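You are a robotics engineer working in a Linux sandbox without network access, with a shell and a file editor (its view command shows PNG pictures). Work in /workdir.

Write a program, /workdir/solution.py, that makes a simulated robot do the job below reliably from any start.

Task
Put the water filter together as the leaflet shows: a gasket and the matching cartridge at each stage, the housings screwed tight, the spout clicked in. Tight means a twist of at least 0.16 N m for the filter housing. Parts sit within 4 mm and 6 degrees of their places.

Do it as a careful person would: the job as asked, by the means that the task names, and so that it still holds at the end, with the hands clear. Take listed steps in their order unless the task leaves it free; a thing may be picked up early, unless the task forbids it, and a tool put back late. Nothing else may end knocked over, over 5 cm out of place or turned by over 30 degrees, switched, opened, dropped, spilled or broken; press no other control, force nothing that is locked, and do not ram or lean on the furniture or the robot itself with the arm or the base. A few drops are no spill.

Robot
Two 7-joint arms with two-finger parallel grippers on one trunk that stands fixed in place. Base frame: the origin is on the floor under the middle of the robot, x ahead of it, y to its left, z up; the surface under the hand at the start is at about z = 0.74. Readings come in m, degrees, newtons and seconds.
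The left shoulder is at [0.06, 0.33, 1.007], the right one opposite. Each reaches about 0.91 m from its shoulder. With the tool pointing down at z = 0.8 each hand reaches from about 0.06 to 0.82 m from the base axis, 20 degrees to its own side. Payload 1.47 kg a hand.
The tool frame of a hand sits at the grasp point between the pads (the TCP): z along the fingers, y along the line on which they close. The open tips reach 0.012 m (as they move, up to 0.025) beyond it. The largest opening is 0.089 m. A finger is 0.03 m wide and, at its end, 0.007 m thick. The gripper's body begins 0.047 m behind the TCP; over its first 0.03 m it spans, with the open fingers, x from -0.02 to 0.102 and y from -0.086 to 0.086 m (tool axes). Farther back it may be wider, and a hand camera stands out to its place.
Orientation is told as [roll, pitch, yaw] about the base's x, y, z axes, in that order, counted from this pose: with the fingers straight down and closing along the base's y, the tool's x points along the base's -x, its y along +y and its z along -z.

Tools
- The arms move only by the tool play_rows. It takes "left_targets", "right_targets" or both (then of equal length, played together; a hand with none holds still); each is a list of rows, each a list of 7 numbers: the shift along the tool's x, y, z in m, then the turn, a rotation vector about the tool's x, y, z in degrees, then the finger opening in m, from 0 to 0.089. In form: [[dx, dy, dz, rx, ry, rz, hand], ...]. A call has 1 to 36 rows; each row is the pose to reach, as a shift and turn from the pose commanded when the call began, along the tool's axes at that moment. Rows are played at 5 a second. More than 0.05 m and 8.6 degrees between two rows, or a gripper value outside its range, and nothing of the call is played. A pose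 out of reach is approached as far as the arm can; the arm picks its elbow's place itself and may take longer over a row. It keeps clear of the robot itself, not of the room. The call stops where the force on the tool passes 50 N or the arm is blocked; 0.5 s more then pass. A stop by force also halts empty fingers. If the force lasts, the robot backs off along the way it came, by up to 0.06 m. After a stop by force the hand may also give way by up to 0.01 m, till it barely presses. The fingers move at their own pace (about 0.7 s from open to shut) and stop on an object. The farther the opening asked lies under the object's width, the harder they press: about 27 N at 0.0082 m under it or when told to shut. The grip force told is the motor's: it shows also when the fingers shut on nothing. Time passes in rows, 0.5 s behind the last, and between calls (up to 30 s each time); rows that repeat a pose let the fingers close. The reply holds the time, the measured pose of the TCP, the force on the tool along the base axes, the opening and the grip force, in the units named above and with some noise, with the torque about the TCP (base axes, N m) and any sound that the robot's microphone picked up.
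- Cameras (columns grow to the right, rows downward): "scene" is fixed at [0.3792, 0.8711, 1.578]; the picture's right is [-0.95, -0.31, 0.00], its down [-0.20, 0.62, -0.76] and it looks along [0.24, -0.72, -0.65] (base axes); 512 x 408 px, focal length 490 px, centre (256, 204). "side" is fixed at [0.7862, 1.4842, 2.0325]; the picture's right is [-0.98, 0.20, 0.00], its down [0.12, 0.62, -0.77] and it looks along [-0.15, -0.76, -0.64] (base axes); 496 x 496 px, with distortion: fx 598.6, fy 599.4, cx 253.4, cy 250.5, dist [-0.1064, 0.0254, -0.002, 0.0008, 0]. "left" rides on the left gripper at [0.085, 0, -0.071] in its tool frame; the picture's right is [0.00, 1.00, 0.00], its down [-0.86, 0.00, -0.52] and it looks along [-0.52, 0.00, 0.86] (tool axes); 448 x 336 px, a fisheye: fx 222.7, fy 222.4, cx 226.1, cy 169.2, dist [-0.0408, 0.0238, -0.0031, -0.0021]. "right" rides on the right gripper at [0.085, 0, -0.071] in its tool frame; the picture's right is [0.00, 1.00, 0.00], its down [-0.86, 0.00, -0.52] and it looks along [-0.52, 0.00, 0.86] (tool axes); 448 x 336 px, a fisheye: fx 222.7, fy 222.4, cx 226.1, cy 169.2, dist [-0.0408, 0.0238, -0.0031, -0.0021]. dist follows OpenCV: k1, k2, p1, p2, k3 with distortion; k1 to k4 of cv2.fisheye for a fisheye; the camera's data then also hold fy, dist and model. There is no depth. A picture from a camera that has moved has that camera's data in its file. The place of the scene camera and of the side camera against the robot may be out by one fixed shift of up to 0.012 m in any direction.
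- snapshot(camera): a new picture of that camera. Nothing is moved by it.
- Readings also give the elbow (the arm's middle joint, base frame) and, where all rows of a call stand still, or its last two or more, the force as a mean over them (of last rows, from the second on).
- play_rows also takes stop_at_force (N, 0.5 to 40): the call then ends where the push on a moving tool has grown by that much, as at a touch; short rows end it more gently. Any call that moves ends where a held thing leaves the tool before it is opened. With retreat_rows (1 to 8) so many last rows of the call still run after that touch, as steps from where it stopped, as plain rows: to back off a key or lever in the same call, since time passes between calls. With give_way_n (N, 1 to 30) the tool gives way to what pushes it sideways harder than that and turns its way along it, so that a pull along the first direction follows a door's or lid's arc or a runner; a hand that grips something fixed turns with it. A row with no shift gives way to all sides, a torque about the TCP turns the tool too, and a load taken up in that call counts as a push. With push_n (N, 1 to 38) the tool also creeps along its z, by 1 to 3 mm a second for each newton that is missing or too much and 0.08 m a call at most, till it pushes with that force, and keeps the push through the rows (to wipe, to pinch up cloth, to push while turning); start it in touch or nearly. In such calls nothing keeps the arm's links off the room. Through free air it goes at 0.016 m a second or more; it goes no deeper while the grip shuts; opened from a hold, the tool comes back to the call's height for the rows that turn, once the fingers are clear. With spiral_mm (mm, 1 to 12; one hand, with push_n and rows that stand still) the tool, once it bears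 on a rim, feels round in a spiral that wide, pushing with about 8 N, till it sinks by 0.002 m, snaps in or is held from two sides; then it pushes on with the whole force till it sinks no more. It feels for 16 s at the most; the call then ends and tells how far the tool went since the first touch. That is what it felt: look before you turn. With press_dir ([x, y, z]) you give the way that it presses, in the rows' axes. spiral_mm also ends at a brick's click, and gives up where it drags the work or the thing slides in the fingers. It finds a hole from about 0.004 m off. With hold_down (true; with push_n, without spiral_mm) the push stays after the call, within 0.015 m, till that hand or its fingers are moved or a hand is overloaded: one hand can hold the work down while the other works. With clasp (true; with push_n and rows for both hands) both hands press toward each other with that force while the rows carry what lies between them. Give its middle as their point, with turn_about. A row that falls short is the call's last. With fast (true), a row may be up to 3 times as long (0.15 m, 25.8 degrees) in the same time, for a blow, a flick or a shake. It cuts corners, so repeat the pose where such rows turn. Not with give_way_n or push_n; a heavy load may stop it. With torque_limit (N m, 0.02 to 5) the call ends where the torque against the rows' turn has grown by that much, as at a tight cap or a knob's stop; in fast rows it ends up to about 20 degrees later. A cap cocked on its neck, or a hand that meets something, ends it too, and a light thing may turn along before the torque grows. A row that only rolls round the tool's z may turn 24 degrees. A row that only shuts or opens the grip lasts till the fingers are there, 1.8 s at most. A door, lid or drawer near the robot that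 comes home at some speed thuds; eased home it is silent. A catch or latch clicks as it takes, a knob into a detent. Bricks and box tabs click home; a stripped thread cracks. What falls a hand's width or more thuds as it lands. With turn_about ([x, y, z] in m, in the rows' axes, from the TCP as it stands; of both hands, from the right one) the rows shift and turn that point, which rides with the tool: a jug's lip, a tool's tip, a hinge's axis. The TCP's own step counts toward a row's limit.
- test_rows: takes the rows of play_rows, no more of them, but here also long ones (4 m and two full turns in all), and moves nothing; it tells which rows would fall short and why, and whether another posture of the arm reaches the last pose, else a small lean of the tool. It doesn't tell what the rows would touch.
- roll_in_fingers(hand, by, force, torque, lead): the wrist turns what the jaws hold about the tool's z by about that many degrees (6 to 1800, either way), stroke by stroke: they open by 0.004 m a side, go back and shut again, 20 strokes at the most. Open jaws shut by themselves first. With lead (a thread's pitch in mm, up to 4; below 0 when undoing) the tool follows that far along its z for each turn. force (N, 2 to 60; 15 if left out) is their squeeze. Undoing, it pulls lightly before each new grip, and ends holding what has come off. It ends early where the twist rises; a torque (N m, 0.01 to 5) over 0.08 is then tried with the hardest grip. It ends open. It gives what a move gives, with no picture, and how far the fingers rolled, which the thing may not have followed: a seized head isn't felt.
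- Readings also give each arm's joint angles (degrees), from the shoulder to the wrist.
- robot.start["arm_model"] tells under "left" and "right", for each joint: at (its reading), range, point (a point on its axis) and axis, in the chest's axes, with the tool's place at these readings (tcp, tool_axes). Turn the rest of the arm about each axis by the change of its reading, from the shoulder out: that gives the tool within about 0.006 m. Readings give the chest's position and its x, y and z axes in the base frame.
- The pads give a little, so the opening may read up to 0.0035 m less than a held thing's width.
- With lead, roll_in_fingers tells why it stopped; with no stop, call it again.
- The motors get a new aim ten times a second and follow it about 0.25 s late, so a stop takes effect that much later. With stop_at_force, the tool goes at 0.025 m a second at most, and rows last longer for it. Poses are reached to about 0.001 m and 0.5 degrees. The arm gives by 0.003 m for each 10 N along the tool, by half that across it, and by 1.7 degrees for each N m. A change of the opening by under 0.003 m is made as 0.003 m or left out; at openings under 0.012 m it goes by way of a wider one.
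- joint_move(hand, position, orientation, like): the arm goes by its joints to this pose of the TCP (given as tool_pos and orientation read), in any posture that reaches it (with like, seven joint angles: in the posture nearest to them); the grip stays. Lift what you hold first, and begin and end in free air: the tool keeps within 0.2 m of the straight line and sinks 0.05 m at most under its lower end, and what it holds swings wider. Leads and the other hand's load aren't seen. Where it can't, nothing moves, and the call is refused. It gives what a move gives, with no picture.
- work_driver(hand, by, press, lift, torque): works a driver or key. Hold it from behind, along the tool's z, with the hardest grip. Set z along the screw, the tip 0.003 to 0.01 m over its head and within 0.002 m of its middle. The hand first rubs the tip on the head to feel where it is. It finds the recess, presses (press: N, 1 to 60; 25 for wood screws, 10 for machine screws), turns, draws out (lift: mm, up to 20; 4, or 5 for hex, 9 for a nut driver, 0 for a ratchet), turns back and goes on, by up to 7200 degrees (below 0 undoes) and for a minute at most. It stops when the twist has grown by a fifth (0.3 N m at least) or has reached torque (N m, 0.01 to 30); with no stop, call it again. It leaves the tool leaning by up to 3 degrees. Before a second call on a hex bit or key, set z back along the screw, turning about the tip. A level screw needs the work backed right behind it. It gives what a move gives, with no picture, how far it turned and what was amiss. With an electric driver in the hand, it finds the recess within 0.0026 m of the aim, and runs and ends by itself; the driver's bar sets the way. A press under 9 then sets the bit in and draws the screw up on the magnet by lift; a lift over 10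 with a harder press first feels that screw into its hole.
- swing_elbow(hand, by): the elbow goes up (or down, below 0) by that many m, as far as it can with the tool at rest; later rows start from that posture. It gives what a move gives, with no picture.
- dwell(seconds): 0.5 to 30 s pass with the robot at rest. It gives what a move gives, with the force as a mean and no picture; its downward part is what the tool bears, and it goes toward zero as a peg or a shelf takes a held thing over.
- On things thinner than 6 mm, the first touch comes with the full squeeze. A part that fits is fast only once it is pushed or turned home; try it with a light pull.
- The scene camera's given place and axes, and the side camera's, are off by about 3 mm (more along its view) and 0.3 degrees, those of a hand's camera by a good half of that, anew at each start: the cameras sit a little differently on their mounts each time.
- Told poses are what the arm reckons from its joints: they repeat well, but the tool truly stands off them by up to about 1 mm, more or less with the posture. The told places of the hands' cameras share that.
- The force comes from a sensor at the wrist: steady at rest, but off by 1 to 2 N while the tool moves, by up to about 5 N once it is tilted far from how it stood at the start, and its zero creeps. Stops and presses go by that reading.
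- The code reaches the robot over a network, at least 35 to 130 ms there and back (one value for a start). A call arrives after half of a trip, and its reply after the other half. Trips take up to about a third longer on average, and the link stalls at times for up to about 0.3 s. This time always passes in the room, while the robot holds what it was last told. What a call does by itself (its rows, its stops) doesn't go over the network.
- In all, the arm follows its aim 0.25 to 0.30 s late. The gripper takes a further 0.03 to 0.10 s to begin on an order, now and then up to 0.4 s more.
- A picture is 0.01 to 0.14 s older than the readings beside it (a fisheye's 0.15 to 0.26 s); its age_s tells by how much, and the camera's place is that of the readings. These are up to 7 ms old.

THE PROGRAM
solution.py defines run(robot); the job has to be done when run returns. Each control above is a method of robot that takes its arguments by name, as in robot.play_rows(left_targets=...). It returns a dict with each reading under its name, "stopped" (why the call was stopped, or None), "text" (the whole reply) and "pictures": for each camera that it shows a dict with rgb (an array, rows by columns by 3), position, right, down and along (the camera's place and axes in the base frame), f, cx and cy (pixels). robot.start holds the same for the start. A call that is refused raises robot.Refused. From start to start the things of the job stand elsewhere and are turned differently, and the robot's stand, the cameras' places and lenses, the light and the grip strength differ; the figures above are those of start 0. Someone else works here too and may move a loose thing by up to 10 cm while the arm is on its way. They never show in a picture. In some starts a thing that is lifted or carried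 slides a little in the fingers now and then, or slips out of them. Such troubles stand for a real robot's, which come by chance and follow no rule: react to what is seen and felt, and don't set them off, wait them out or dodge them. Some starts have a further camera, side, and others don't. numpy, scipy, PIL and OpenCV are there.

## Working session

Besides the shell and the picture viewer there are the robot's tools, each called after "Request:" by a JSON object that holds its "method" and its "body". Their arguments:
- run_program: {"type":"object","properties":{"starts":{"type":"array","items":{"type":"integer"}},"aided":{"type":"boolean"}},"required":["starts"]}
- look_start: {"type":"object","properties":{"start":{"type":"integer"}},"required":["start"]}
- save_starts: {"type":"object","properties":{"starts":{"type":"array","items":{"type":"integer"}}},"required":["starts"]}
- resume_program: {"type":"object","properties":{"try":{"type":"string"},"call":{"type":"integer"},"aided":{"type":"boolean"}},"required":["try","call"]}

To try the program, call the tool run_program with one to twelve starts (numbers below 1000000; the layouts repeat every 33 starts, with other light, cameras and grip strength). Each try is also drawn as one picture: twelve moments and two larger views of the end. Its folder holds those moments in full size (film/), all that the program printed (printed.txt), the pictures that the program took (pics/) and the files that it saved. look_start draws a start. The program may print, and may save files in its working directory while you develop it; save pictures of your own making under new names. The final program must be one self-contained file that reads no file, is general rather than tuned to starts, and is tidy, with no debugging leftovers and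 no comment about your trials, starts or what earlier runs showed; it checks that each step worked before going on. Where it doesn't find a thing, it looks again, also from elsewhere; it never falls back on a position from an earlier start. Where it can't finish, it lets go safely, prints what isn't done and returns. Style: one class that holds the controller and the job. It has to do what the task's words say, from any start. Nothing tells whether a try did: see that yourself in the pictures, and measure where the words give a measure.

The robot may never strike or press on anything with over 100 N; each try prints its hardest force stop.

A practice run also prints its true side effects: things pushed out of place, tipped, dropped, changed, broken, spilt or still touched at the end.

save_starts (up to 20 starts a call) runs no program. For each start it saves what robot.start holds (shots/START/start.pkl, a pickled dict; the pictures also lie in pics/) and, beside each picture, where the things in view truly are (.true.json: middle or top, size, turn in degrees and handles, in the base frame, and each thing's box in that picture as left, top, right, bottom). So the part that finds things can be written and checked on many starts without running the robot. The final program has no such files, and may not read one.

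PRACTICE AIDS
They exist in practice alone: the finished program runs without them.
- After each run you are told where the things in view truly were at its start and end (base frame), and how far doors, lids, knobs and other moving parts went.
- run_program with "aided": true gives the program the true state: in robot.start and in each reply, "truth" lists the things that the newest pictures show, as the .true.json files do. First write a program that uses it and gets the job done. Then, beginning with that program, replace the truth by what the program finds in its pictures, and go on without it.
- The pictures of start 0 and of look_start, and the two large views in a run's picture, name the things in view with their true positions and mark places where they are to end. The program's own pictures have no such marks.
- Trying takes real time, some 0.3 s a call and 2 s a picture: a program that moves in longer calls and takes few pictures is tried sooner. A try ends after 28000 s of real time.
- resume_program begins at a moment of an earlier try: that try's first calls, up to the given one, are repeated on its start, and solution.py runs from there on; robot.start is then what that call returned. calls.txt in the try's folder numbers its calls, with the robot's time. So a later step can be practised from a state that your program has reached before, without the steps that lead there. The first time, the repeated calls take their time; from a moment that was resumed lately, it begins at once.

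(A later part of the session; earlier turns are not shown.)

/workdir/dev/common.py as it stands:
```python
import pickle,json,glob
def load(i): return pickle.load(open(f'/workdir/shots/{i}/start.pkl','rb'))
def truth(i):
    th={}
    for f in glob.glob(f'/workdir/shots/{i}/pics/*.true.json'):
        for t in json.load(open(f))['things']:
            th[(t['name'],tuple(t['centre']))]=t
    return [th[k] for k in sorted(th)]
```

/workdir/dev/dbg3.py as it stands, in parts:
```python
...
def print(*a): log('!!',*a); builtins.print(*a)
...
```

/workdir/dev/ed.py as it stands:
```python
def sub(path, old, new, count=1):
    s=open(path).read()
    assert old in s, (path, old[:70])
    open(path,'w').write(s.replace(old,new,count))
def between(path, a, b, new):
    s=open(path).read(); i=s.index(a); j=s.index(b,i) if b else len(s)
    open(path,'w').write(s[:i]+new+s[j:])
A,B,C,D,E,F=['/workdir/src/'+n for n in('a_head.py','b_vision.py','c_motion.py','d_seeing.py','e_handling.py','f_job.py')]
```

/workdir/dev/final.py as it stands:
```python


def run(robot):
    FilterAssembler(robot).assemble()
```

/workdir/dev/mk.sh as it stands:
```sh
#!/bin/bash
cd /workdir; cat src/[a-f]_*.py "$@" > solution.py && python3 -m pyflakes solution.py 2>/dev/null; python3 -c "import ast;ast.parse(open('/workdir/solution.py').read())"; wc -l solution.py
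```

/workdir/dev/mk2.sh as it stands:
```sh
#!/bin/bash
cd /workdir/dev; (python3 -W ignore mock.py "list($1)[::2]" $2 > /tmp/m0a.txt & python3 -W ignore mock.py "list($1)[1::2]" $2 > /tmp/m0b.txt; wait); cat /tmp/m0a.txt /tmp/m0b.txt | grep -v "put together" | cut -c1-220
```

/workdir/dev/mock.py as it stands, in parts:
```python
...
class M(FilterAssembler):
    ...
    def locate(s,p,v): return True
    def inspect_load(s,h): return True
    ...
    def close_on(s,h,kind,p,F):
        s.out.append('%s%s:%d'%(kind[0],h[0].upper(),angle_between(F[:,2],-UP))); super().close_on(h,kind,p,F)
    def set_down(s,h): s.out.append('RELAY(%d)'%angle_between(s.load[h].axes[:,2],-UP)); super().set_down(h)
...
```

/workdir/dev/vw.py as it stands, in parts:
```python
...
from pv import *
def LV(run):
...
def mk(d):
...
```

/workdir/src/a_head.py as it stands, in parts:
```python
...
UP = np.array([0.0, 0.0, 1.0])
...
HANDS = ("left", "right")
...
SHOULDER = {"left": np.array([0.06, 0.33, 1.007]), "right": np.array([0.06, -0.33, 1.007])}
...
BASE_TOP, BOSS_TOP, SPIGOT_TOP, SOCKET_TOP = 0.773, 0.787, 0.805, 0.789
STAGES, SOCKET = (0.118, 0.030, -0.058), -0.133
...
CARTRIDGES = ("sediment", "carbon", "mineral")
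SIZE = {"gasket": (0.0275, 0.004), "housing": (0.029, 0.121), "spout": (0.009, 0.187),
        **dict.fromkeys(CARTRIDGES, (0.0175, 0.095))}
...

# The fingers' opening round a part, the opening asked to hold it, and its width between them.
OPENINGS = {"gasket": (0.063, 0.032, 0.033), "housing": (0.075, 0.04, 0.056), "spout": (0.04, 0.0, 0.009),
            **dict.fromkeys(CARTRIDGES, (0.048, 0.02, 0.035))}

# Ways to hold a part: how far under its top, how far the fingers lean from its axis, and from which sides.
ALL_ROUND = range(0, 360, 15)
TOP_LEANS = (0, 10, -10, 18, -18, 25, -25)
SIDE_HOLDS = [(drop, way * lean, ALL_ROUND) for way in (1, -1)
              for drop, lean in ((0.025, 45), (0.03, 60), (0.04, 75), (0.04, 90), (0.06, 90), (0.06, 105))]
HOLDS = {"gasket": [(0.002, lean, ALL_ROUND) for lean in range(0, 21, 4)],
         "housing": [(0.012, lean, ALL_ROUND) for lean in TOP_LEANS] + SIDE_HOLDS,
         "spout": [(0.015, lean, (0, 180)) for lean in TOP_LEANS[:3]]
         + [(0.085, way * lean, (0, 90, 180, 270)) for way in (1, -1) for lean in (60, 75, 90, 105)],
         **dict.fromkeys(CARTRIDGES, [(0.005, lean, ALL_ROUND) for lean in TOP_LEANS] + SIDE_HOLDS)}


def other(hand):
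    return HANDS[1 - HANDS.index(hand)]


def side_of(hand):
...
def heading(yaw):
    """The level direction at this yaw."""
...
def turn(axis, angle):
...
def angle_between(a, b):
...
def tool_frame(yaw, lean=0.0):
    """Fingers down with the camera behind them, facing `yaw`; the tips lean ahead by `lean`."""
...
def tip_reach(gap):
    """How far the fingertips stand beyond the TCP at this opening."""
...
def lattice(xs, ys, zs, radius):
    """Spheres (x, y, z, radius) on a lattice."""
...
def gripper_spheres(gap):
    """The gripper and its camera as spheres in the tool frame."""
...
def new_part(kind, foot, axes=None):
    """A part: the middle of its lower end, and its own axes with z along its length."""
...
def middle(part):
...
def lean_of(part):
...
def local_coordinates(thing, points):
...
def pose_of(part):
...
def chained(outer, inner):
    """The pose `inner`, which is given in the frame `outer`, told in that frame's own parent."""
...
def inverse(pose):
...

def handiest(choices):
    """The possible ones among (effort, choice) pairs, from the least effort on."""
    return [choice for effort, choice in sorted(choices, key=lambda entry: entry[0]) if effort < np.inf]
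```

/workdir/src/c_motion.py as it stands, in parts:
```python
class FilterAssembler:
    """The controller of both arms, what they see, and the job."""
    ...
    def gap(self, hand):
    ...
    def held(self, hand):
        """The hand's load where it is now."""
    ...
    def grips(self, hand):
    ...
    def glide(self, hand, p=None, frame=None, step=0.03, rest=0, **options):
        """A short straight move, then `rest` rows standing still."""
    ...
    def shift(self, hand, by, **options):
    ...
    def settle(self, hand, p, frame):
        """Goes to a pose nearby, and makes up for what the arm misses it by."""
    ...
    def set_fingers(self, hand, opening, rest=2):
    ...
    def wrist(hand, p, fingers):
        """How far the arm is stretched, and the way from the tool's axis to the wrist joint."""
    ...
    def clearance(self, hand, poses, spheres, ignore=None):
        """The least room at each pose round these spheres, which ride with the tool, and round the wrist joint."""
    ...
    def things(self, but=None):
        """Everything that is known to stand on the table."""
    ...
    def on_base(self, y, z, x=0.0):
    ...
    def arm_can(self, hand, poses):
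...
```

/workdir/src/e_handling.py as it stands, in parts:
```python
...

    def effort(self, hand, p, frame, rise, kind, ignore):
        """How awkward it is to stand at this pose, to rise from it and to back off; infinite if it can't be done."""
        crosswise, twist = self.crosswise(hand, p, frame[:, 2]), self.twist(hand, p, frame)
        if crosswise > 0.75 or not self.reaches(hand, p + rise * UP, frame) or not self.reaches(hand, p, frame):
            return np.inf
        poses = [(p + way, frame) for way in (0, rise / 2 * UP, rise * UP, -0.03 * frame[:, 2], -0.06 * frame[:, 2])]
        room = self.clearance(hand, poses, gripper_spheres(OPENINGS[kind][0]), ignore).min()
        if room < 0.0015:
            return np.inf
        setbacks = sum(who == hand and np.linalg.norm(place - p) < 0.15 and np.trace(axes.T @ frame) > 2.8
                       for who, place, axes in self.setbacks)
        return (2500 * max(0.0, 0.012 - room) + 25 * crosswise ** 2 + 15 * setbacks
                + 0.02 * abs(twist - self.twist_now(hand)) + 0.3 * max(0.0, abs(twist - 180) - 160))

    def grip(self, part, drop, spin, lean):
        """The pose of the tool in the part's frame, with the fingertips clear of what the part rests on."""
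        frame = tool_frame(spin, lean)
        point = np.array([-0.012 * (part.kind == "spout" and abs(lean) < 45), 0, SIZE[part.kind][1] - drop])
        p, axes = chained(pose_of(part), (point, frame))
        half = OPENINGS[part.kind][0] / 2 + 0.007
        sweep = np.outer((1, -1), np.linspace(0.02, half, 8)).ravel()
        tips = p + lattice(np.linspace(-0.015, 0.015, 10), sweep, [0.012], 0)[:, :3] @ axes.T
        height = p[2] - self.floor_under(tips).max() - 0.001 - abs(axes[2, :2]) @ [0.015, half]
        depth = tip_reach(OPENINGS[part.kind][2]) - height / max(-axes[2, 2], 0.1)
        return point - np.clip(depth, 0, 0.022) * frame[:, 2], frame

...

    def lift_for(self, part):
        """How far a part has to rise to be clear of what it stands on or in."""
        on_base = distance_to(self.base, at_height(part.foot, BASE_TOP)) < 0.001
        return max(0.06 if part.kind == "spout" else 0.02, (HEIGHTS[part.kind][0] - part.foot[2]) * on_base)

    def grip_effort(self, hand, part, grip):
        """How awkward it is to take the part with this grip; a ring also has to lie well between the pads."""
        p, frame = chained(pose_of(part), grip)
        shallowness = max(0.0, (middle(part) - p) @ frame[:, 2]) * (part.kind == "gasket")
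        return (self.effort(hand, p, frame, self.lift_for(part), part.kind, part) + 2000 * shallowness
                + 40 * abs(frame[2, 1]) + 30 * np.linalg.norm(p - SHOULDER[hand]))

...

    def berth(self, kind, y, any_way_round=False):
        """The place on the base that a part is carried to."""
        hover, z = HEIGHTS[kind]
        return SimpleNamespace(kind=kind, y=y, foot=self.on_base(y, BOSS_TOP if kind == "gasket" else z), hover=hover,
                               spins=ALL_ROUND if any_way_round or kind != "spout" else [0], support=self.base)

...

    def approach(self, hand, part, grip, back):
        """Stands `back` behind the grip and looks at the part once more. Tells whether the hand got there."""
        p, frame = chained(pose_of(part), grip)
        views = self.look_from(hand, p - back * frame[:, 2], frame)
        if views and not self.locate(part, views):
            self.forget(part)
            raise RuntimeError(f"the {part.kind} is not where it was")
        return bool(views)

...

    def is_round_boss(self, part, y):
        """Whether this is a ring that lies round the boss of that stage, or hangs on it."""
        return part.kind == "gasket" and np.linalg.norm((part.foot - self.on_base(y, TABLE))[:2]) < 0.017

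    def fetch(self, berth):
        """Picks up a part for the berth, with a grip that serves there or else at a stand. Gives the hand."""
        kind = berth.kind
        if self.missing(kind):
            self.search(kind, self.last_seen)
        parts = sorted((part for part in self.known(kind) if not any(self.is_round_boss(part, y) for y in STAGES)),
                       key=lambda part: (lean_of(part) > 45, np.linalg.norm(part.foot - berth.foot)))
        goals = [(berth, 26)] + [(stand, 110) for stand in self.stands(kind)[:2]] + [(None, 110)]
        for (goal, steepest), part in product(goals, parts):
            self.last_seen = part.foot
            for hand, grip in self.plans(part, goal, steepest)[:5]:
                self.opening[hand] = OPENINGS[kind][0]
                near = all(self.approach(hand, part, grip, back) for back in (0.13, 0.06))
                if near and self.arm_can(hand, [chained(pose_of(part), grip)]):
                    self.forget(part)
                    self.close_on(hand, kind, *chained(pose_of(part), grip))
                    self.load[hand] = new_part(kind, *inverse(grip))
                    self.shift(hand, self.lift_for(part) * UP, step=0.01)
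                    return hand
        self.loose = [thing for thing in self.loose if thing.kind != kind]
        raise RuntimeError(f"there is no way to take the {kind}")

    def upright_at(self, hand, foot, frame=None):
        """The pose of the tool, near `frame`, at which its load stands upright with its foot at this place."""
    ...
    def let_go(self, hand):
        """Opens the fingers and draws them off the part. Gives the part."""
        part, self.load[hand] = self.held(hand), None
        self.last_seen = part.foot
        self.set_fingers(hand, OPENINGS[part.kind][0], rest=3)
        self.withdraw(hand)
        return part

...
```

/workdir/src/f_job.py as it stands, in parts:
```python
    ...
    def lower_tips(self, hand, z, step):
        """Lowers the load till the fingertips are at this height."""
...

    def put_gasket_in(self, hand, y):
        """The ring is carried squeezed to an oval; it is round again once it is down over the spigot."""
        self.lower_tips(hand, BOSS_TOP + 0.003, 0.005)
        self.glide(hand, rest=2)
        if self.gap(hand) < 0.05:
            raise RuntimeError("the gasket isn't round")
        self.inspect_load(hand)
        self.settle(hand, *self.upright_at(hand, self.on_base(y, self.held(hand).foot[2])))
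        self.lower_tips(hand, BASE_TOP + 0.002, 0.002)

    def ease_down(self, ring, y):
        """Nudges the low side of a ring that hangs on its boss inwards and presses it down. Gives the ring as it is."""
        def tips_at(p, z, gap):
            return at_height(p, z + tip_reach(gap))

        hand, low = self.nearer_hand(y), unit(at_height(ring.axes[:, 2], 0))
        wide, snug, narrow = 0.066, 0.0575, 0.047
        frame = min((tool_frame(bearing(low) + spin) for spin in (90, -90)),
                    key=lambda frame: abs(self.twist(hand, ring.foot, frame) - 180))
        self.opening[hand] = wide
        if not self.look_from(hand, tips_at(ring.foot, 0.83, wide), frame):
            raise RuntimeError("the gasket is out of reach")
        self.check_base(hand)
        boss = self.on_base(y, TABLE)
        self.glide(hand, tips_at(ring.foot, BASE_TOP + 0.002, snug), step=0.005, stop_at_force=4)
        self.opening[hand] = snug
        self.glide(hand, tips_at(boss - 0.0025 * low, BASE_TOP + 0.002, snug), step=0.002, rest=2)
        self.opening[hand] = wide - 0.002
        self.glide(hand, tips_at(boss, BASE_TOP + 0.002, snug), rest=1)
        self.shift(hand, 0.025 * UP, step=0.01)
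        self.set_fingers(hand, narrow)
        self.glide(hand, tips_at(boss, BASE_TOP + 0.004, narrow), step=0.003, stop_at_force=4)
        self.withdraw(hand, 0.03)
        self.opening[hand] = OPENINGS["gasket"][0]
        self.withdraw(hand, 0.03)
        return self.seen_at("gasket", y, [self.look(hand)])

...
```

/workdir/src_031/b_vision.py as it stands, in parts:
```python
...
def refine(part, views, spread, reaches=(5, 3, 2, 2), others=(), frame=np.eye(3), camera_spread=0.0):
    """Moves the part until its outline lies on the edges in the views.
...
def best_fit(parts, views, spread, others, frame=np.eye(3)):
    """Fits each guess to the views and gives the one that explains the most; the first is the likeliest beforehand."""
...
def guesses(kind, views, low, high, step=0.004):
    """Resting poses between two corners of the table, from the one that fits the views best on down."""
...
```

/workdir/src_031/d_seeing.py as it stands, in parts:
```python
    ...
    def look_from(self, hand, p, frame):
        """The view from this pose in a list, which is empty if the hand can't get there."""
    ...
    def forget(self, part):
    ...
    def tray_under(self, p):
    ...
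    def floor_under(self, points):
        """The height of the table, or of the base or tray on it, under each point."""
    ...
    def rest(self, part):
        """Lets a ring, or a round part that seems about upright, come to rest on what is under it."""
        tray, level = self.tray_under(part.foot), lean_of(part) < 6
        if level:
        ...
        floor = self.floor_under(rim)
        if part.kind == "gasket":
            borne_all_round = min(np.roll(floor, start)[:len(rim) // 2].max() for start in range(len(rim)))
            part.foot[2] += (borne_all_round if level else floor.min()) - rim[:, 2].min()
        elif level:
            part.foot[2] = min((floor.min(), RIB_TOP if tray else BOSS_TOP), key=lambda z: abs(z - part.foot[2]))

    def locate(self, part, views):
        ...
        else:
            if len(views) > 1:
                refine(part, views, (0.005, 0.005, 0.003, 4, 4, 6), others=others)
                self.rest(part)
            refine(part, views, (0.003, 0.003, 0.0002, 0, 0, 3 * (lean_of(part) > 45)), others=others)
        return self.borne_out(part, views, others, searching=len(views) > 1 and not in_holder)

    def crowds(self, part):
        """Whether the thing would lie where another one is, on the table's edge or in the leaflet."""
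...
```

```bash
cd /workdir && rm -rf src_037 && cp -r src src_037 && cd dev && python3 - <<'E'
from ed import *
between(A,"# The fingers' opening round a part","def other(hand)",'''# The fingers' opening round a part, the opening asked to hold it, and its width between them.
# A ring is taken across where the fingers can reach down past it, and else by its wall.
WALL = "gasket's wall"
OPENINGS = {"gasket": (0.063, 0.032, 0.033), WALL: (0.019, 0.0, 0.011), "housing": (0.075, 0.04, 0.056),
            "spout": (0.04, 0.0, 0.009), **dict.fromkeys(CARTRIDGES, (0.048, 0.02, 0.035))}

# Ways to hold a part: how far under its top and off its axis, how far the fingers lean, and from which sides.
ALL_ROUND = range(0, 360, 15)
TOP_LEANS = (0, 10, -10, 18, -18, 25, -25)
SIDE_HOLDS = [(drop, 0, way * lean, ALL_ROUND) for way in (1, -1)
              for drop, lean in ((0.025, 45), (0.03, 60), (0.04, 75), (0.04, 90), (0.06, 90), (0.06, 105))]
HOLDS = {"gasket": [(0.002, 0, lean, (0, 180)) for lean in range(0, 21, 4)]
         + [(0.002, aside, lean, ALL_ROUND) for aside in (0.022, -0.022) for lean in (0, 8, 16)],
         "housing": [(0.012, 0, lean, ALL_ROUND) for lean in TOP_LEANS] + SIDE_HOLDS,
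         "spout": [(0.015, 0, lean, (0, 180)) for lean in TOP_LEANS[:3]]
         + [(0.085, 0, way * lean, (0, 90, 180, 270)) for way in (1, -1) for lean in (60, 75, 90, 105)],
         **dict.fromkeys(CARTRIDGES, [(0.005, 0, lean, ALL_ROUND) for lean in TOP_LEANS] + SIDE_HOLDS)}


''')
sub(A,'''def handiest(choices):''','''def tool_for(part, load):
    """The pose of the tool at which the load, a part in the tool's frame, lies where this part does."""
    return chained(pose_of(part), inverse(pose_of(load)))


def grasp_of(load):
    """What lies between the fingers: the whole part, or a ring's wall."""
    return WALL if load.kind == "gasket" and abs(load.foot[1]) > 0.012 else load.kind


def handiest(choices):''')
between(D,'''        if part.kind == "gasket":
            borne_all_round''','''        elif level:''','''        if part.kind == "gasket":
            part.foot[2] += max((rise for rise in floor - rim[:, 2] if abs(rise) < 0.005), default=0.0)
''')
sub(D,'''            if len(views) > 1:
                refine(part, views, (0.005, 0.005, 0.003, 4, 4, 6), others=others)
''','''            if len(views) > 1:
                if part.kind == "gasket":
                    rings = [part] + [new_part("gasket", part.foot, turn(way, 13)) for way in heading(ALL_ROUND[::4])]
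                    part.foot, part.axes = pose_of(best_fit(rings, views, (0.005, 0.005, 0.004, 6, 6, 1), others))
                refine(part, views, (0.005, 0.005, 0.003, 4, 4, 6), others=others)
''')
sub(E,"def effort(self, hand, p, frame, rise, kind, ignore):","def effort(self, hand, p, frame, rise, load, ignore):")
sub(E,"gripper_spheres(OPENINGS[kind][0]), ignore).min()","gripper_spheres(OPENINGS[grasp_of(load)][0]), ignore).min()")
between(E,"    def grip(self, part","    def lift_for",'''    def grip(self, part, drop, aside, spin, lean):
        """The part as a load, held so that the fingertips are clear of what it rests on."""
        frame, (wide, _, width) = tool_frame(spin, lean), OPENINGS[WALL if aside else part.kind]
        point = aside * frame[:, 1] + [-0.012 * (part.kind == "spout" and abs(lean) < 45), 0, SIZE[part.kind][1] - drop]
        p, axes = chained(pose_of(part), (point, frame))
        half = wide / 2 + 0.007
        sweep = np.outer((1, -1), np.linspace(width / 2 + 0.003, half, 8)).ravel()
        tips = p + lattice(np.linspace(-0.015, 0.015, 10), sweep, [0.012], 0)[:, :3] @ axes.T
        height = p[2] - self.floor_under(tips).max() - 0.001 - abs(axes[2, :2]) @ [0.015, half]
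        depth = tip_reach(width) - height / max(-axes[2, 2], 0.1)
        depth = max(depth + 0.001, 0.018) if aside else np.clip(depth, 0, 0.022)
        return new_part(part.kind, *inverse((point - depth * frame[:, 2], frame)))

    def placements(self, hand, load, berth, steepest):
        """The poses of the tool that put this load at the berth, the handiest first."""
        foot, found = berth.foot + 0.03 * UP * (grasp_of(load) == WALL), []
        if angle_between(load.axes[:, 2], -UP) <= steepest:
            for spin in berth.spins:
                pose = tool_for(new_part(load.kind, foot, self.base.axes @ turn(UP, spin)), load)
                found.append((self.effort(hand, *pose, berth.hover - foot[2], load, berth.support), pose))
        return handiest(found)

''')
between(E,"    def grip_effort(","    def berth(",'''    def grip_effort(self, hand, part, load):
        """How awkward it is to take the part as this load; a ring also has to lie well between the pads."""
        (p, frame), by_wall = tool_for(part, load), grasp_of(load) == WALL
        shallowness = max(0.0, middle(load)[2]) * (part.kind == "gasket")
        if shallowness > (0.0255 if by_wall else 0.021):
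            return np.inf
        return (self.effort(hand, p, frame, self.lift_for(part), load, part) + 2000 * shallowness + 40 * by_wall
                + 40 * abs(frame[2, 1]) + 30 * np.linalg.norm(p - SHOULDER[hand]))

    def plans(self, part, berth, steepest):
        """The hands and holds that take the part to the berth, if there is one, the handiest first."""
        found = []
        for drop, aside, lean, spins in HOLDS[part.kind]:
            uphill = {spin: part.axes[2] @ tool_frame(spin, lean) for spin in spins}
            loads = [self.grip(part, drop, aside, spin, lean) for spin, (_, closing, fingers) in uphill.items()
                     if abs(lean) <= steepest and fingers < -0.68 and abs(closing) < 0.3]
            for hand in HANDS:
                picks = [(self.grip_effort(hand, part, load) + 0.4 * abs(lean), load) for load in loads]
                for effort, load in sorted(picks, key=lambda entry: entry[0])[:2]:
                    if effort < np.inf and (not berth or self.placements(hand, load, berth, steepest)):
                        found.append((effort, (hand, load)))
        return handiest(found)

''')
between(E,"    def approach(","    def is_round_boss(",'''    def approach(self, hand, part, load, back):
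        """Stands `back` behind the grip and looks at the part once more. Tells whether the hand got there."""
        p, frame = tool_for(part, load)
        views = self.look_from(hand, p - back * frame[:, 2], frame)
        if views and not self.locate(part, views):
            self.forget(part)
            raise RuntimeError(f"the {part.kind} is not where it was")
        return bool(views)

    def close_on(self, hand, grasp, p, frame):
        """Puts the open fingers round a part, and shuts them; for a ring's wall they go on to what it lies on."""
        (wide, shut, width), fingers = OPENINGS[grasp], frame[:, 2]
        self.settle(hand, p - 0.035 * fingers, frame)
        self.shift(hand, (0.0375 if grasp == WALL else 0.035) * fingers, step=0.005, rest=1, stop_at_force=6)
        if (p - self.pose(hand)[0]) @ fingers > 0.003:
            raise RuntimeError(f"the fingers met something on their way to the {grasp}")
        self.set_fingers(hand, shut, rest=4)
        too_stiff = grasp == "gasket" and self.readings[hand + "_finger_force"] > 8
        if not self.grips(hand) or abs(self.gap(hand) - width) > 0.005 or too_stiff:
            self.set_fingers(hand, wide)
            raise RuntimeError(f"the fingers missed the {grasp}")

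''')
between(E,"            for hand, grip in self.plans(part, goal","                    self.shift(hand, self.lift_for(part) * UP",'''            for hand, load in self.plans(part, goal, steepest)[:5]:
                self.opening[hand] = OPENINGS[grasp_of(load)][0]
                near = all(self.approach(hand, part, load, back) for back in (0.13, 0.06))
                if near and self.arm_can(hand, [tool_for(part, load)]):
                    self.forget(part)
                    self.close_on(hand, grasp_of(load), *tool_for(part, load))
                    self.load[hand] = load
''')
sub(E,'''        part, self.load[hand] = self.held(hand), None
        self.last_seen = part.foot
        self.set_fingers(hand, OPENINGS[part.kind][0], rest=3)
''','''        part, grasp = self.held(hand), grasp_of(self.load[hand])
        self.last_seen, self.load[hand] = part.foot, None
        self.set_fingers(hand, OPENINGS[grasp][0], rest=3)
''')
between(F,"    def put_gasket_in(","    def ease_down(",'''    def put_gasket_in(self, hand, y):
        """A ring that is held across is an oval, and round again once it is down over the spigot.

        One that is held by its wall is let go just over the boss, where the inner finger meets the spigot.
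        """
        by_wall = grasp_of(self.load[hand]) == WALL
        if not by_wall:
            self.lower_tips(hand, BOSS_TOP + 0.003, 0.005)
            self.glide(hand, rest=2)
            if self.gap(hand) < 0.05:
                raise RuntimeError("the gasket isn't round")
        self.inspect_load(hand)
        self.settle(hand, *self.upright_at(hand, self.on_base(y, self.held(hand).foot[2])))
        self.lower_tips(hand, SPIGOT_TOP - 0.004 if by_wall else BASE_TOP + 0.002, 0.002)

''')
sub('/workdir/dev/mock.py',"s.out.append('%s%s:%d'%(kind[0],h[0].upper()","s.out.append('%s%s:%d'%('W' if kind==WALL else kind[0],h[0].upper()")
E
cd /workdir && dev/mk.sh dev/final.py && python3 dev/lint.py; dev/mk2.sh "range(33)"
```

```text
1563 solution.py
unused run
no such set() unused set()
long lines 0
0 [] t 667 cpu 8 gL:4 gL:0 gL:0 mL:10 cL:10 sL:10 hR:18 hL:0 hR:10 hL:0 hR:0 hR:0 sR:2
2 [84] t 712 cpu 14 gL:0 gL:0 gL:0 mL:10 cL:0 sL:0 hR:0 RELAY(0) hL:0 hL:0 hR:18 hL:0 hR:0 RELAY(89) hL:0 hL:0 sR:2
4 [-8] t 696 cpu 14 gL:0 gL:0 gL:0 mL:0 cL:0 sL:0 hR:10 RELAY(10) hL:0 hL:0 hR:18 hL:0 hR:15 RELAY(90) hL:0 hL:0 sR:2
6 [] t 657 cpu 6 gL:4 gL:0 gL:0 mL:10 cL:10 sL:10 hR:18 hL:0 hR:10 hL:0 hR:0 hR:0 sR:2
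8 [] t 676 cpu 9 gL:0 gL:0 gL:0 mL:10 cL:0 sL:0 hR:10 RELAY(10) hL:0 hL:0 hR:18 hL:0 hR:10 hL:0 sR:2
10 [] t 651 cpu 6 gL:4 gL:0 gL:0 mL:10 cL:0 sL:0 hR:18 hL:0 hR:10 hL:0 hR:0 hR:0 sR:2
12 [] t 649 cpu 7 gL:8 gL:0 gL:0 mL:18 cL:0 sL:0 hR:10 hL:0 hR:0 hR:0 hR:0 hR:0 sR:2
14 [] t 661 cpu 9 gL:4 gL:0 gL:0 mL:10 cL:0 sL:0 hR:18 hL:0 hR:10 hL:0 hR:10 hR:0 sR:2
16 [] t 652 cpu 9 gL:0 gL:0 gL:0 mL:0 cL:0 sL:0 hR:25 hL:0 hR:18 hL:0 hR:10 hR:0 sR:2
18 [179] t 681 cpu 11 gL:8 gL:0 gL:0 mL:18 cL:0 sL:0 hR:10 hL:0 hR:0 hR:0 hR:46 RELAY(45) hR:0 hR:0 sR:2
20 [] t 663 cpu 9 gL:4 gL:0 gL:0 mL:10 cL:0 sL:0 hR:18 hL:0 hR:10 hL:0 hR:10 hR:0 sR:2
22 [-162] t 677 cpu 10 gL:4 gL:0 gL:0 mL:10 cL:0 sL:10 hR:18 hL:0 hR:10 hL:0 hR:45 RELAY(45) hR:0 hR:0 sR:2
24 [] t 654 cpu 8 gL:4 gL:0 gL:0 mL:10 cL:0 sL:10 hR:18 hL:0 hR:10 hL:0 hR:0 hR:0 sR:2
26 [-2] t 697 cpu 10 gL:4 gL:0 gL:0 mL:10 cL:10 sL:10 hR:18 hL:0 hR:10 hL:0 hR:0 RELAY(89) hR:0 hR:0 sR:2
28 [4, -6] t 704 cpu 12 gL:4 gL:0 gL:0 mL:10 cL:0 sL:0 hR:18 hL:0 hR:15 RELAY(90) hR:10 hL:0 hR:15 RELAY(90) hR:0 hR:0 sR:2
30 [167, 120] t 715 cpu 11 gL:4 gL:0 gL:0 mL:10 cL:0 sL:0 hR:18 hL:0 hR:45 RELAY(45) hR:10 hL:0 hR:30 RELAY(60) hR:0 hR:0 sR:2
32 [-119] t 670 cpu 9 gL:8 gL:0 gL:0 mL:18 cL:0 sL:0 hR:10 hL:0 hR:10 hR:0 hR:15 RELAY(75) hR:0 hR:0 sR:2
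1 [-177] t 684 cpu 10 gL:8 gL:0 gL:0 mL:10 cL:0 sL:0 hR:18 hL:0 hR:10 hL:0 hR:21 RELAY(75) hR:0 hR:0 sR:2
3 [80] t 714 cpu 14 gL:0 gL:0 gL:0 mL:0 cL:0 sL:0 hR:10 RELAY(10) hL:0 hL:0 hR:18 hL:0 hR:15 RELAY(90) hL:0 hL:0 sR:2
5 [165] t 679 cpu 9 gL:4 gL:0 gL:0 mL:10 cL:0 sL:0 hR:18 hL:0 hR:10 hL:0 hR:45 RELAY(45) hR:0 hR:0 sR:2
7 [] t 655 cpu 7 gL:4 gL:0 gL:0 mL:10 cL:0 sL:0 hR:18 hL:0 hR:10 hL:0 hR:10 hR:0 sR:2
9 [11] t 681 cpu 9 gL:0 gL:0 gL:0 mL:10 cL:0 sL:10 hR:25 hL:0 hR:18 hL:0 hR:0 RELAY(89) hR:10 hR:0 sR:2
11 [] t 652 cpu 8 gL:0 gL:0 gL:0 mL:10 cL:0 sL:0 hR:25 hL:0 hR:18 hL:0 hR:10 hR:0 sR:2
13 [-5, 7] t 711 cpu 10 gL:4 gL:0 gL:0 mL:10 cL:0 sL:0 hR:18 hL:0 hR:0 RELAY(89) hR:10 hL:0 hR:0 RELAY(89) hR:0 hR:0 sR:2
15 [] t 684 cpu 12 gL:0 gL:0 gL:0 mL:0 cL:0 sL:0 hR:10 RELAY(10) hL:0 hL:0 hR:18 hL:0 hR:10 hL:0 sR:2
17 [] t 644 cpu 8 gL:16 gL:4 gL:0 mL:18 cL:10 sL:0 hR:10 hL:0 hR:0 hR:0 hR:10 hR:0 sR:2
19 [] t 653 cpu 9 gL:0 gL:0 gL:0 mL:10 cL:0 sL:0 hR:25 hL:0 hR:18 hL:0 hR:10 hR:0 sR:2
21 [37] t 689 cpu 10 gL:4 gL:0 gL:0 mL:10 cL:0 sL:0 hR:18 hL:0 hR:10 hL:0 hR:0 RELAY(89) hR:0 hR:0 sR:2
23 [-85] t 673 cpu 9 gL:4 gL:0 gL:0 mL:10 cL:10 sL:0 hR:18 hL:0 hR:10 hL:0 hR:15 RELAY(90) hR:0 hR:0 sR:2
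25 [-179] t 680 cpu 10 gL:4 gL:0 gL:0 mL:10 cL:0 sL:0 hR:18 hL:0 hR:10 hL:0 hR:0 RELAY(89) hR:0 hR:0 sR:2
27 [-25] t 670 cpu 11 gL:4 gL:0 gL:0 mL:10 cL:0 sL:0 hR:18 hL:0 hR:10 hL:0 hR:0 RELAY(89) hR:0 hR:0 sR:2
29 [-165] t 674 cpu 10 gL:4 gL:0 gL:0 mL:10 cL:10 sL:0 hR:18 hL:0 hR:10 hL:0 hR:46 RELAY(45) hR:0 hR:0 sR:2
31 [148] t 686 cpu 10 gL:16 gL:4 gL:0 mL:18 cL:10 sL:0 hR:10 hL:0 hR:0 hR:0 hR:15 RELAY(75) hR:0 hR:0 sR:2
```

```bash
cd /workdir/dev && cat > q20.py <<'E'
import sys,pickle,time,glob; sys.path.insert(0,'/workdir/dev')
import common
from vw import LV, mk
exec(''.join(open(f).read() for f in sorted(glob.glob('/workdir/src/[a-f]_*.py'))))
np.set_printoptions(precision=3,suppress=True,linewidth=220)
def mm(v): return '['+' '.join('%5.1f'%(1000*x) for x in np.atleast_1d(v))+']'
class R:
    def __init__(s,i): s.start={k:v for k,v in common.load(i).items() if k!='pictures'}
def world(run,things,c=None):
    s=FilterAssembler(R(int(run.split('start')[1])%33)); s.base=things[0]; s.table_middle=s.base.foot[1]
    s.loose=[x for x in things[1:] if c is None or not (x.kind=='gasket' and np.linalg.norm(x.foot-c)<0.03)]
    return s
if sys.argv[1]=='drop':
  for run,i,D,t in pickle.load(open('q18.pkl','rb')):
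    vs=[mk(d) for d in D]; c=np.array(t['centre'],float); s=world(run,vs[-1].things,c)
    g=[g for _,g in guesses('gasket',vs,c[:2]-0.1,c[:2]+0.1) if np.linalg.norm(middle(g)-c)<0.025][0]
    ok=s.locate(g,vs); cr=s.crowds(g); s.loose.append(g); t0=time.process_time()
    P=s.plans(g,s.berth('gasket',STAGES[1]),26)
    print(run[:3],run[9:],i,t['centre'][2],t['tilt'],ok,cr,mm(middle(g)-c),'%.1f'%lean_of(g),'cpu %.1f'%(time.process_time()-t0),len(P),
      ['%s%s lean %d d %.1f'%(h[0],'W' if grasp_of(l)==WALL else 'O',angle_between(l.axes[:,2],-UP),1000*middle(l)[2]) for h,l in P[:3]])
else:
  for f in sorted(glob.glob('/workdir/runs/03[016]_*/views.pkl')):
    run=f.split('/')[-2]; D=LV(run); idx=[i for i,d in enumerate(D) if d['tag'].startswith('survey')]
    if len(idx)<10: continue
    last=idx[-2]; vs=[mk(d) for d in D[last-2:last+1]]; things=mk(D[idx[-1]+1]).things; out=[]
    T={tuple(t['centre']) for d in D[last-2:last+1] for t in d['truth'] if 'gasket' in t['name']}
    for c in map(np.array,T):
        s=world(run,things,c)
        G=[g for _,g in guesses('gasket',vs,c[:2]-0.05,c[:2]+0.05) if np.linalg.norm(middle(g)-c)<0.025]
        if not G: out.append('none'); continue
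        g=G[0]; ok=s.locate(g,vs); out.append('%s %s %.0f'%(ok,mm(middle(g)-c),lean_of(g)))
    print(run,*out)
E
python3 -W ignore q20.py drop > /tmp/a.txt 2>&1 & python3 -W ignore q20.py norm > /tmp/b.txt 2>&1; wait; cat /tmp/a.txt /tmp/b.txt
```

```text
025 116 38 0.751 11 True False [ -0.4  -0.8  -0.0] 11.7 cpu 0.1 3 ['lW lean 8 d 24.1', 'lW lean 16 d 24.8', 'lW lean 8 d 25.4']
025 116 45 0.751 11 True False [ -1.0  -1.5   0.0] 11.9 cpu 0.1 0 []
031 154 36 0.742 0 True False [ -0.8   0.4   0.0] 0.0 cpu 0.4 4 ['lW lean 0 d 25.0', 'lW lean 0 d 25.0', 'lW lean 0 d 25.0']
031 178 25 0.742 180 True False [ -0.7   1.5  -0.0] 0.0 cpu 0.4 8 ['rW lean 0 d 25.0', 'rW lean 0 d 25.0', 'rW lean 0 d 25.0']
031 178 32 0.742 180 True False [ -0.3   1.8  -0.0] 0.0 cpu 0.4 8 ['rW lean 0 d 25.0', 'rW lean 0 d 25.0', 'rW lean 0 d 25.0']
031 178 60 0.742 180 True False [ -0.7   1.7  -0.0] 0.0 cpu 0.5 8 ['rW lean 0 d 25.0', 'rW lean 0 d 25.0', 'rW lean 0 d 25.0']
036 0 60 0.754 2 True False [  0.2   0.8   1.0] 0.0 cpu 0.7 11 ['lW lean 0 d 18.0', 'lW lean 0 d 18.0', 'lW lean 0 d 18.0']
036 154 38 0.755 1 True False [  0.4  -0.2   0.0] 0.0 cpu 0.6 9 ['lW lean 0 d 18.0', 'lW lean 0 d 18.0', 'lW lean 0 d 18.0']
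036 154 45 0.754 178 True False [ -1.2  -0.3   1.0] 0.0 cpu 0.6 10 ['lW lean 0 d 18.0', 'lW lean 0 d 18.0', 'lW lean 0 d 18.0']
036 154 45 0.754 178 True False [ -1.2  -0.3   1.0] 0.0 cpu 0.6 10 ['lW lean 0 d 18.0', 'lW lean 0 d 18.0', 'lW lean 0 d 18.0']
036 164 60 0.752 12 True False [  1.4   0.1   1.2] 10.3 cpu 0.2 4 ['lW lean 0 d 25.1', 'lW lean 0 d 24.8', 'lW lean 0 d 25.1']
036 164 65 0.752 12 True False [  1.1  -0.2   1.3] 10.3 cpu 0.2 4 ['lW lean 0 d 25.0', 'lW lean 0 d 24.6', 'lW lean 0 d 25.0']
036 17 32 0.784 19 True False [ -1.0   0.9   0.4] 16.8 cpu 0.1 0 []
036 17 49 0.755 1 True False [ -0.9  -0.7  -0.0] 0.0 cpu 0.4 10 ['lW lean 0 d 18.0', 'lW lean 0 d 18.0', 'lW lean 0 d 18.0']
036 178 25 0.784 19 True False [ -1.2   0.9   1.1] 18.2 cpu 0.1 0 []
036 178 60 0.755 1 True False [  0.5  -1.4  -0.0] 0.0 cpu 0.7 12 ['lW lean 0 d 18.0', 'lW lean 0 d 18.0', 'lW lean 0 d 18.0']
036 41 62 0.752 12 True False [ -0.7  -1.1   1.0] 10.1 cpu 0.3 5 ['lW lean 0 d 25.0', 'lW lean 0 d 25.2', 'lW lean 0 d 25.0']
036 41 67 0.752 12 True False [ -0.9  -1.0   1.0] 11.4 cpu 0.1 0 []
030_start14 True [  1.1  -0.3  -0.0] 0 True [  0.7  -0.3   0.0] 0 True [  1.4   0.0  -0.0] 0
030_start140 True [ -0.5   0.3  -0.0] 0 True [ -1.4  -0.1  -0.0] 0 True [ -1.3  -0.1  -0.0] 0
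030_start17 True [ -1.0  -0.3  -0.0] 0 True [ -1.1  -0.6  -0.0] 0 True [ -1.4  -0.7  -0.0] 0
030_start45 True [  0.2   1.9   0.0] 0 True [  0.4   1.8  -0.0] 0 True [  0.9   1.3  -0.0] 0
031_start150 True [ -0.0   0.1  -0.0] 0 True [  0.4   0.3  -0.0] 0 True [ -0.1   0.6  -0.0] 0
031_start153 True [ -1.0  -0.2  -0.0] 0 True [ -0.5   0.6  -0.0] 0 True [ -0.3   1.4  -0.0] 0
031_start154 True [  0.5   0.2  -0.0] 0 True [  0.1  -0.1  -0.0] 0 True [ -0.0  -0.1   0.0] 0
031_start155 True [  0.3  -0.5  -0.0] 0 True [ -0.5   0.2   0.0] 0 True [  0.4  -0.2  -0.0] 0
031_start157 True [ -0.1   0.5  -0.0] 0 True [  0.0   0.2  -0.0] 0 True [ -0.3   0.1  -0.0] 0
031_start158 True [ -0.0  -0.1  -0.0] 0 True [ -0.1  -0.4  -0.0] 0 True [  0.1   0.4   0.0] 0
031_start160 True [ -0.2   0.9  -0.0] 0 True [ -0.4   2.0  -0.0] 0 True [  0.1   1.4  -0.0] 0
031_start162 True [ -1.2   0.7  -0.0] 0 True [ -0.5   0.6  -0.0] 0 True [ -1.1   1.1  -0.0] 0
031_start163 True [  0.2   0.5  -0.0] 0 True [ -0.0  -0.2  -0.0] 0 True [ -0.1  -0.1  -0.0] 0
031_start164 True [  1.2   0.1  -0.0] 0 True [  1.0   0.8   0.0] 0 True [  0.6   0.5   0.0] 0
031_start167 True [  0.7   0.2  -0.0] 0 True [  0.7   0.6  -0.0] 0 True [ -0.4   1.4  -0.0] 0
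031_start178 True [ -0.1  -1.3  -0.0] 0 True [ -0.5  -1.5  -0.0] 0 True [ -0.8  -0.9  -0.0] 0
036_start0 True [ -0.0   0.1  -0.0] 0 True [ -0.0   0.9  -0.0] 0 True [ -0.8   1.1  -0.0] 0
036_start154 True [  0.5   0.2   0.0] 0 True [  0.3   0.0  -0.0] 0 True [  0.0   0.0  -0.0] 0
036_start164 True [  1.0  -0.4  -0.0] 0 True [  0.5   0.5  -0.0] 0 True [ -0.1   0.7  -0.0] 0
036_start17 True [ -1.1   0.6  -0.0] 0 True [ -1.1   0.3  -0.0] 0 True [ -1.4  -0.0  -0.0] 0
036_start178 True [  0.1  -1.3  -0.0] 0 True [ -0.1  -1.2  -0.0] 0 True [ -0.4  -0.8  -0.0] 0
036_start41 True [  0.4   0.8  -0.0] 0 True [ -0.2  -0.1  -0.0] 0 True [  0.4   0.7  -0.0] 0
```

```bash
cd /workdir/dev && python3 - <<'E'
from ed import *
between(E,"        half = wide / 2 + 0.007","        depth = max(depth + 0.001",'''        sweep = np.outer((1, -1), np.linspace(width / 2 + 0.003, wide / 2 + 0.008, 8)).ravel()
        tips = p + lattice(np.linspace(-0.016, 0.016, 10), sweep, [0.012], 0)[:, :3] @ axes.T
        height = (tips[:, 2] - self.floor_under(tips)).min() - 0.001
        depth = tip_reach(width) - 0.012 - height / max(-axes[2, 2], 0.1)
''')
E
python3 -W ignore q20.py drop > /tmp/a.txt 2>&1 ; cat /tmp/a.txt
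```

```text
025 116 38 0.751 11 True False [ -0.4  -0.8  -0.0] 11.7 cpu 0.1 2 ['lW lean 8 d 24.2', 'lW lean 16 d 25.0']
025 116 45 0.751 11 True False [ -1.0  -1.5   0.0] 11.9 cpu 0.1 0 []
031 154 36 0.742 0 True False [ -0.8   0.4   0.0] 0.0 cpu 0.3 4 ['lW lean 0 d 25.0', 'lW lean 0 d 25.0', 'lW lean 0 d 25.0']
031 178 25 0.742 180 True False [ -0.7   1.5  -0.0] 0.0 cpu 0.5 8 ['rW lean 0 d 25.0', 'rW lean 0 d 25.0', 'rW lean 0 d 25.0']
031 178 32 0.742 180 True False [ -0.3   1.8  -0.0] 0.0 cpu 0.5 8 ['rW lean 0 d 25.0', 'rW lean 0 d 25.0', 'rW lean 0 d 25.0']
031 178 60 0.742 180 True False [ -0.7   1.7  -0.0] 0.0 cpu 0.5 8 ['rW lean 0 d 25.0', 'rW lean 0 d 25.0', 'rW lean 0 d 25.0']
036 0 60 0.754 2 True False [  0.2   0.8   1.0] 0.0 cpu 0.6 12 ['lW lean 0 d 18.0', 'lW lean 0 d 18.0', 'lW lean 0 d 18.0']
036 154 38 0.755 1 True False [  0.4  -0.2   0.0] 0.0 cpu 0.5 10 ['lW lean 0 d 18.0', 'lW lean 0 d 18.0', 'lW lean 0 d 18.0']
036 154 45 0.754 178 True False [ -1.2  -0.3   1.0] 0.0 cpu 0.5 12 ['lW lean 0 d 18.0', 'lW lean 0 d 18.0', 'lW lean 0 d 18.0']
036 154 45 0.754 178 True False [ -1.2  -0.3   1.0] 0.0 cpu 0.6 12 ['lW lean 0 d 18.0', 'lW lean 0 d 18.0', 'lW lean 0 d 18.0']
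036 164 60 0.752 12 True False [  1.4   0.1   1.2] 10.3 cpu 0.3 6 ['lW lean 0 d 25.1', 'lW lean 0 d 25.1', 'lW lean 0 d 25.1']
036 164 65 0.752 12 True False [  1.1  -0.2   1.3] 10.3 cpu 0.2 5 ['lW lean 0 d 25.1', 'lW lean 0 d 25.0', 'lW lean 0 d 25.2']
036 17 32 0.784 19 True False [ -1.0   0.9   0.4] 16.8 cpu 0.1 0 []
036 17 49 0.755 1 True False [ -0.9  -0.7  -0.0] 0.0 cpu 0.4 11 ['lW lean 0 d 18.0', 'lW lean 0 d 18.0', 'lW lean 0 d 18.0']
036 178 25 0.784 19 True False [ -1.2   0.9   1.1] 18.2 cpu 0.0 0 []
036 178 60 0.755 1 True False [  0.5  -1.4  -0.0] 0.0 cpu 0.6 12 ['lW lean 0 d 18.0', 'lW lean 0 d 18.0', 'lW lean 0 d 18.0']
036 41 62 0.752 12 True False [ -0.7  -1.1   1.0] 10.1 cpu 0.2 4 ['lW lean 0 d 25.2', 'lW lean 0 d 25.4', 'lW lean 0 d 25.5']
036 41 67 0.752 12 True False [ -0.9  -1.0   1.0] 11.4 cpu 0.2 4 ['lW lean 0 d 25.5', 'lW lean 0 d 25.4', 'lW lean 0 d 25.4']
```

```bash
cd /workdir/dev && cat > q21.py <<'E'
import sys; sys.argv=['', 'x']
src=open('q20.py').read().split("if sys.argv[1]=='drop'")[0]; exec(src)
for run,i,D,t in pickle.load(open('q18.pkl','rb')):
    if (run[9:],i) not in (('116',45),('41',67),('164',65)): continue
    vs=[mk(d) for d in D]; c=np.array(t['centre'],float); s=world(run,vs[-1].things,c)
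    g=[g for _,g in guesses('gasket',vs,c[:2]-0.1,c[:2]+0.1) if np.linalg.norm(middle(g)-c)<0.025][0]
    ok=s.locate(g,vs); s.loose.append(g)
    tr=s.tray_under(g.foot); print(run,'normal',g.axes[:,2],'in tray',mm(local_coordinates(tr,middle(g))))
    for lean in (0,16):
      for spin in range(0,360,30):
        l=s.grip(g,0.002,0.022,spin,lean); p,F=tool_for(g,l)
        print(lean,spin,'wall at',mm(local_coordinates(tr,p+F[:,2]*middle(l)[2])),'d %.1f'%(1000*middle(l)[2]),'stretch %.3f'%s.wrist('left',p,F[:,2])[0],'room %.1f'%(1000*s.clearance('left',[(p,F)],gripper_spheres(0.019),g)[0]))
E
python3 -W ignore q21.py; cd ..; python3 dev/vw.py 3 025_start116:44,45 036_start41:66,67 036_start164:64,65
```

```text
025_start116 normal [0.144 0.148 0.979] in tray [-24.2  92.1  11.0]
0 0 wall at [-11.5 109.7   7.8] d 32.6 stretch 0.562 room 2.5
0 30 wall at [-21.9 113.9   9.8] d 32.2 stretch 0.551 room 0.9
0 60 wall at [-32.9 112.3  12.2] d 31.3 stretch 0.543 room -1.2
0 90 wall at [-41.6 105.2  14.2] d 29.7 stretch 0.540 room -2.7
0 120 wall at [-45.7  94.6  15.4] d 28.6 stretch 0.542 room -5.9
0 150 wall at [-44.0  83.4  15.4] d 28.9 stretch 0.551 room -1.6
0 180 wall at [-37.0  74.4  14.3] d 30.5 stretch 0.562 room -0.0
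0 210 wall at [-26.6  70.2  12.3] d 30.8 stretch 0.573 room -12.8
0 240 wall at [-15.6  71.8   9.9] d 28.6 stretch 0.580 room -21.7
0 270 wall at [ -6.9  78.9   7.9] d 32.1 stretch 0.583 room -19.3
0 300 wall at [ -2.8  89.5   6.7] d 32.0 stretch 0.581 room -6.1
0 330 wall at [ -4.5 100.7   6.6] d 31.7 stretch 0.573 room 2.8
16 0 wall at [-11.5 109.7   7.8] d 31.6 stretch 0.484 room -1.7
16 30 wall at [-21.9 113.9   9.8] d 32.5 stretch 0.483 room 2.6
16 60 wall at [-32.9 112.3  12.2] d 29.5 stretch 0.504 room 2.5
16 90 wall at [-41.6 105.2  14.2] d 28.1 stretch 0.542 room -1.6
16 120 wall at [-45.7  94.6  15.4] d 27.0 stretch 0.585 room -12.8
16 150 wall at [-44.0  83.4  15.4] d 33.2 stretch 0.623 room -24.4
16 180 wall at [-37.0  74.4  14.3] d 35.2 stretch 0.644 room -22.7
16 210 wall at [-26.6  70.2  12.3] d 36.9 stretch 0.644 room -21.9
16 240 wall at [-15.6  71.8   9.9] d 29.8 stretch 0.621 room -22.0
16 270 wall at [ -6.9  78.9   7.9] d 37.3 stretch 0.588 room -6.1
16 300 wall at [ -2.8  89.5   6.7] d 37.7 stretch 0.545 room 5.3
16 330 wall at [ -4.5 100.7   6.6] d 34.0 stretch 0.507 room 3.7
036_start164 normal [ 0.174 -0.04   0.984] in tray [-70.2  44.6  13.3]
0 0 wall at [-73.1  66.3  14.2] d 28.3 stretch 0.563 room 3.4
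0 30 wall at [-83.4  61.9  16.0] d 25.0 stretch 0.551 room 2.4
0 60 wall at [-90.2  52.8  17.1] d 25.3 stretch 0.544 room 2.4
0 90 wall at [-91.6  41.6  17.1] d 25.3 stretch 0.541 room 2.5
0 120 wall at [-87.3  31.1  16.2] d 25.1 stretch 0.544 room 2.3
0 150 wall at [-78.4  24.2  14.4] d 27.9 stretch 0.553 room -11.6
0 180 wall at [-67.3  22.8  12.4] d 31.0 stretch 0.565 room -2.9
0 210 wall at [-57.0  27.2  10.6] d 31.4 stretch 0.576 room -8.9
0 240 wall at [-50.2  36.3   9.5] d 25.3 stretch 0.582 room 2.2
0 270 wall at [-48.7  47.6   9.5] d 25.2 stretch 0.584 room 2.6
0 300 wall at [-53.1  58.0  10.4] d 30.8 stretch 0.582 room 2.6
0 330 wall at [-62.0  64.9  12.2] d 31.6 stretch 0.574 room 2.8
16 0 wall at [-73.1  66.3  14.2] d 27.8 stretch 0.485 room 2.0
16 30 wall at [-83.4  61.9  16.0] d 28.0 stretch 0.485 room 2.3
16 60 wall at [-90.2  52.8  17.1] d 29.6 stretch 0.509 room 3.3
16 90 wall at [-91.6  41.6  17.1] d 30.0 stretch 0.548 room 4.3
16 120 wall at [-87.3  31.1  16.2] d 27.1 stretch 0.590 room 3.4
16 150 wall at [-78.4  24.2  14.4] d 29.0 stretch 0.625 room -15.3
16 180 wall at [-67.3  22.8  12.4] d 36.2 stretch 0.647 room 3.3
16 210 wall at [-57.0  27.2  10.6] d 32.8 stretch 0.644 room -24.6
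16 240 wall at [-50.2  36.3   9.5] d 29.8 stretch 0.621 room 2.2
16 270 wall at [-48.7  47.6   9.5] d 28.4 stretch 0.585 room 3.3
16 300 wall at [-53.1  58.0  10.4] d 34.3 stretch 0.544 room 2.7
16 330 wall at [-62.0  64.9  12.2] d 30.0 stretch 0.507 room 3.0
036_start41 normal [ 0.195 -0.039  0.98 ] in tray [-70.7  44.6  13.0]
0 0 wall at [-74.5  66.2  13.9] d 29.0 stretch 0.596 room 3.6
0 30 wall at [-84.6  61.4  15.9] d 25.3 stretch 0.584 room 2.3
0 60 wall at [-91.0  52.1  17.1] d 25.4 stretch 0.575 room 2.2
0 90 wall at [-91.9  40.7  17.3] d 25.4 stretch 0.570 room 2.2
0 120 wall at [-87.2  30.4  16.3] d 25.4 stretch 0.570 room 2.3
0 150 wall at [-78.1  23.9  14.4] d 28.1 stretch 0.577 room -13.6
0 180 wall at [-67.0  22.9  12.1] d 31.7 stretch 0.588 room 2.6
0 210 wall at [-56.8  27.7  10.1] d 32.1 stretch 0.599 room -11.0
0 240 wall at [-50.4  37.1   8.8] d 26.5 stretch 0.607 room 2.7
0 270 wall at [-49.5  48.4   8.7] d 26.3 stretch 0.612 room 2.7
0 300 wall at [-54.2  58.7   9.7] d 32.3 stretch 0.613 room 3.1
0 330 wall at [-63.3  65.2  11.6] d 32.6 stretch 0.607 room 2.8
16 0 wall at [-74.5  66.2  13.9] d 27.9 stretch 0.521 room 2.0
16 30 wall at [-84.6  61.4  15.9] d 28.0 stretch 0.510 room 2.4
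16 60 wall at [-91.0  52.1  17.1] d 29.7 stretch 0.523 room 3.3
16 90 wall at [-91.9  40.7  17.3] d 30.4 stretch 0.556 room 4.6
16 120 wall at [-87.2  30.4  16.3] d 27.4 stretch 0.598 room 3.3
16 150 wall at [-78.1  23.9  14.4] d 33.1 stretch 0.640 room -26.4
16 180 wall at [-67.0  22.9  12.1] d 37.0 stretch 0.669 room 3.4
16 210 wall at [-56.8  27.7  10.1] d 33.7 stretch 0.675 room -22.4
16 240 wall at [-50.4  37.1   8.8] d 31.1 stretch 0.662 room -4.6
16 270 wall at [-49.5  48.4   8.7] d 29.6 stretch 0.631 room 3.4
16 300 wall at [-54.2  58.7   9.7] d 35.0 stretch 0.592 room 2.6
16 330 wall at [-63.3  65.2  11.6] d 30.2 stretch 0.550 room 2.6
```

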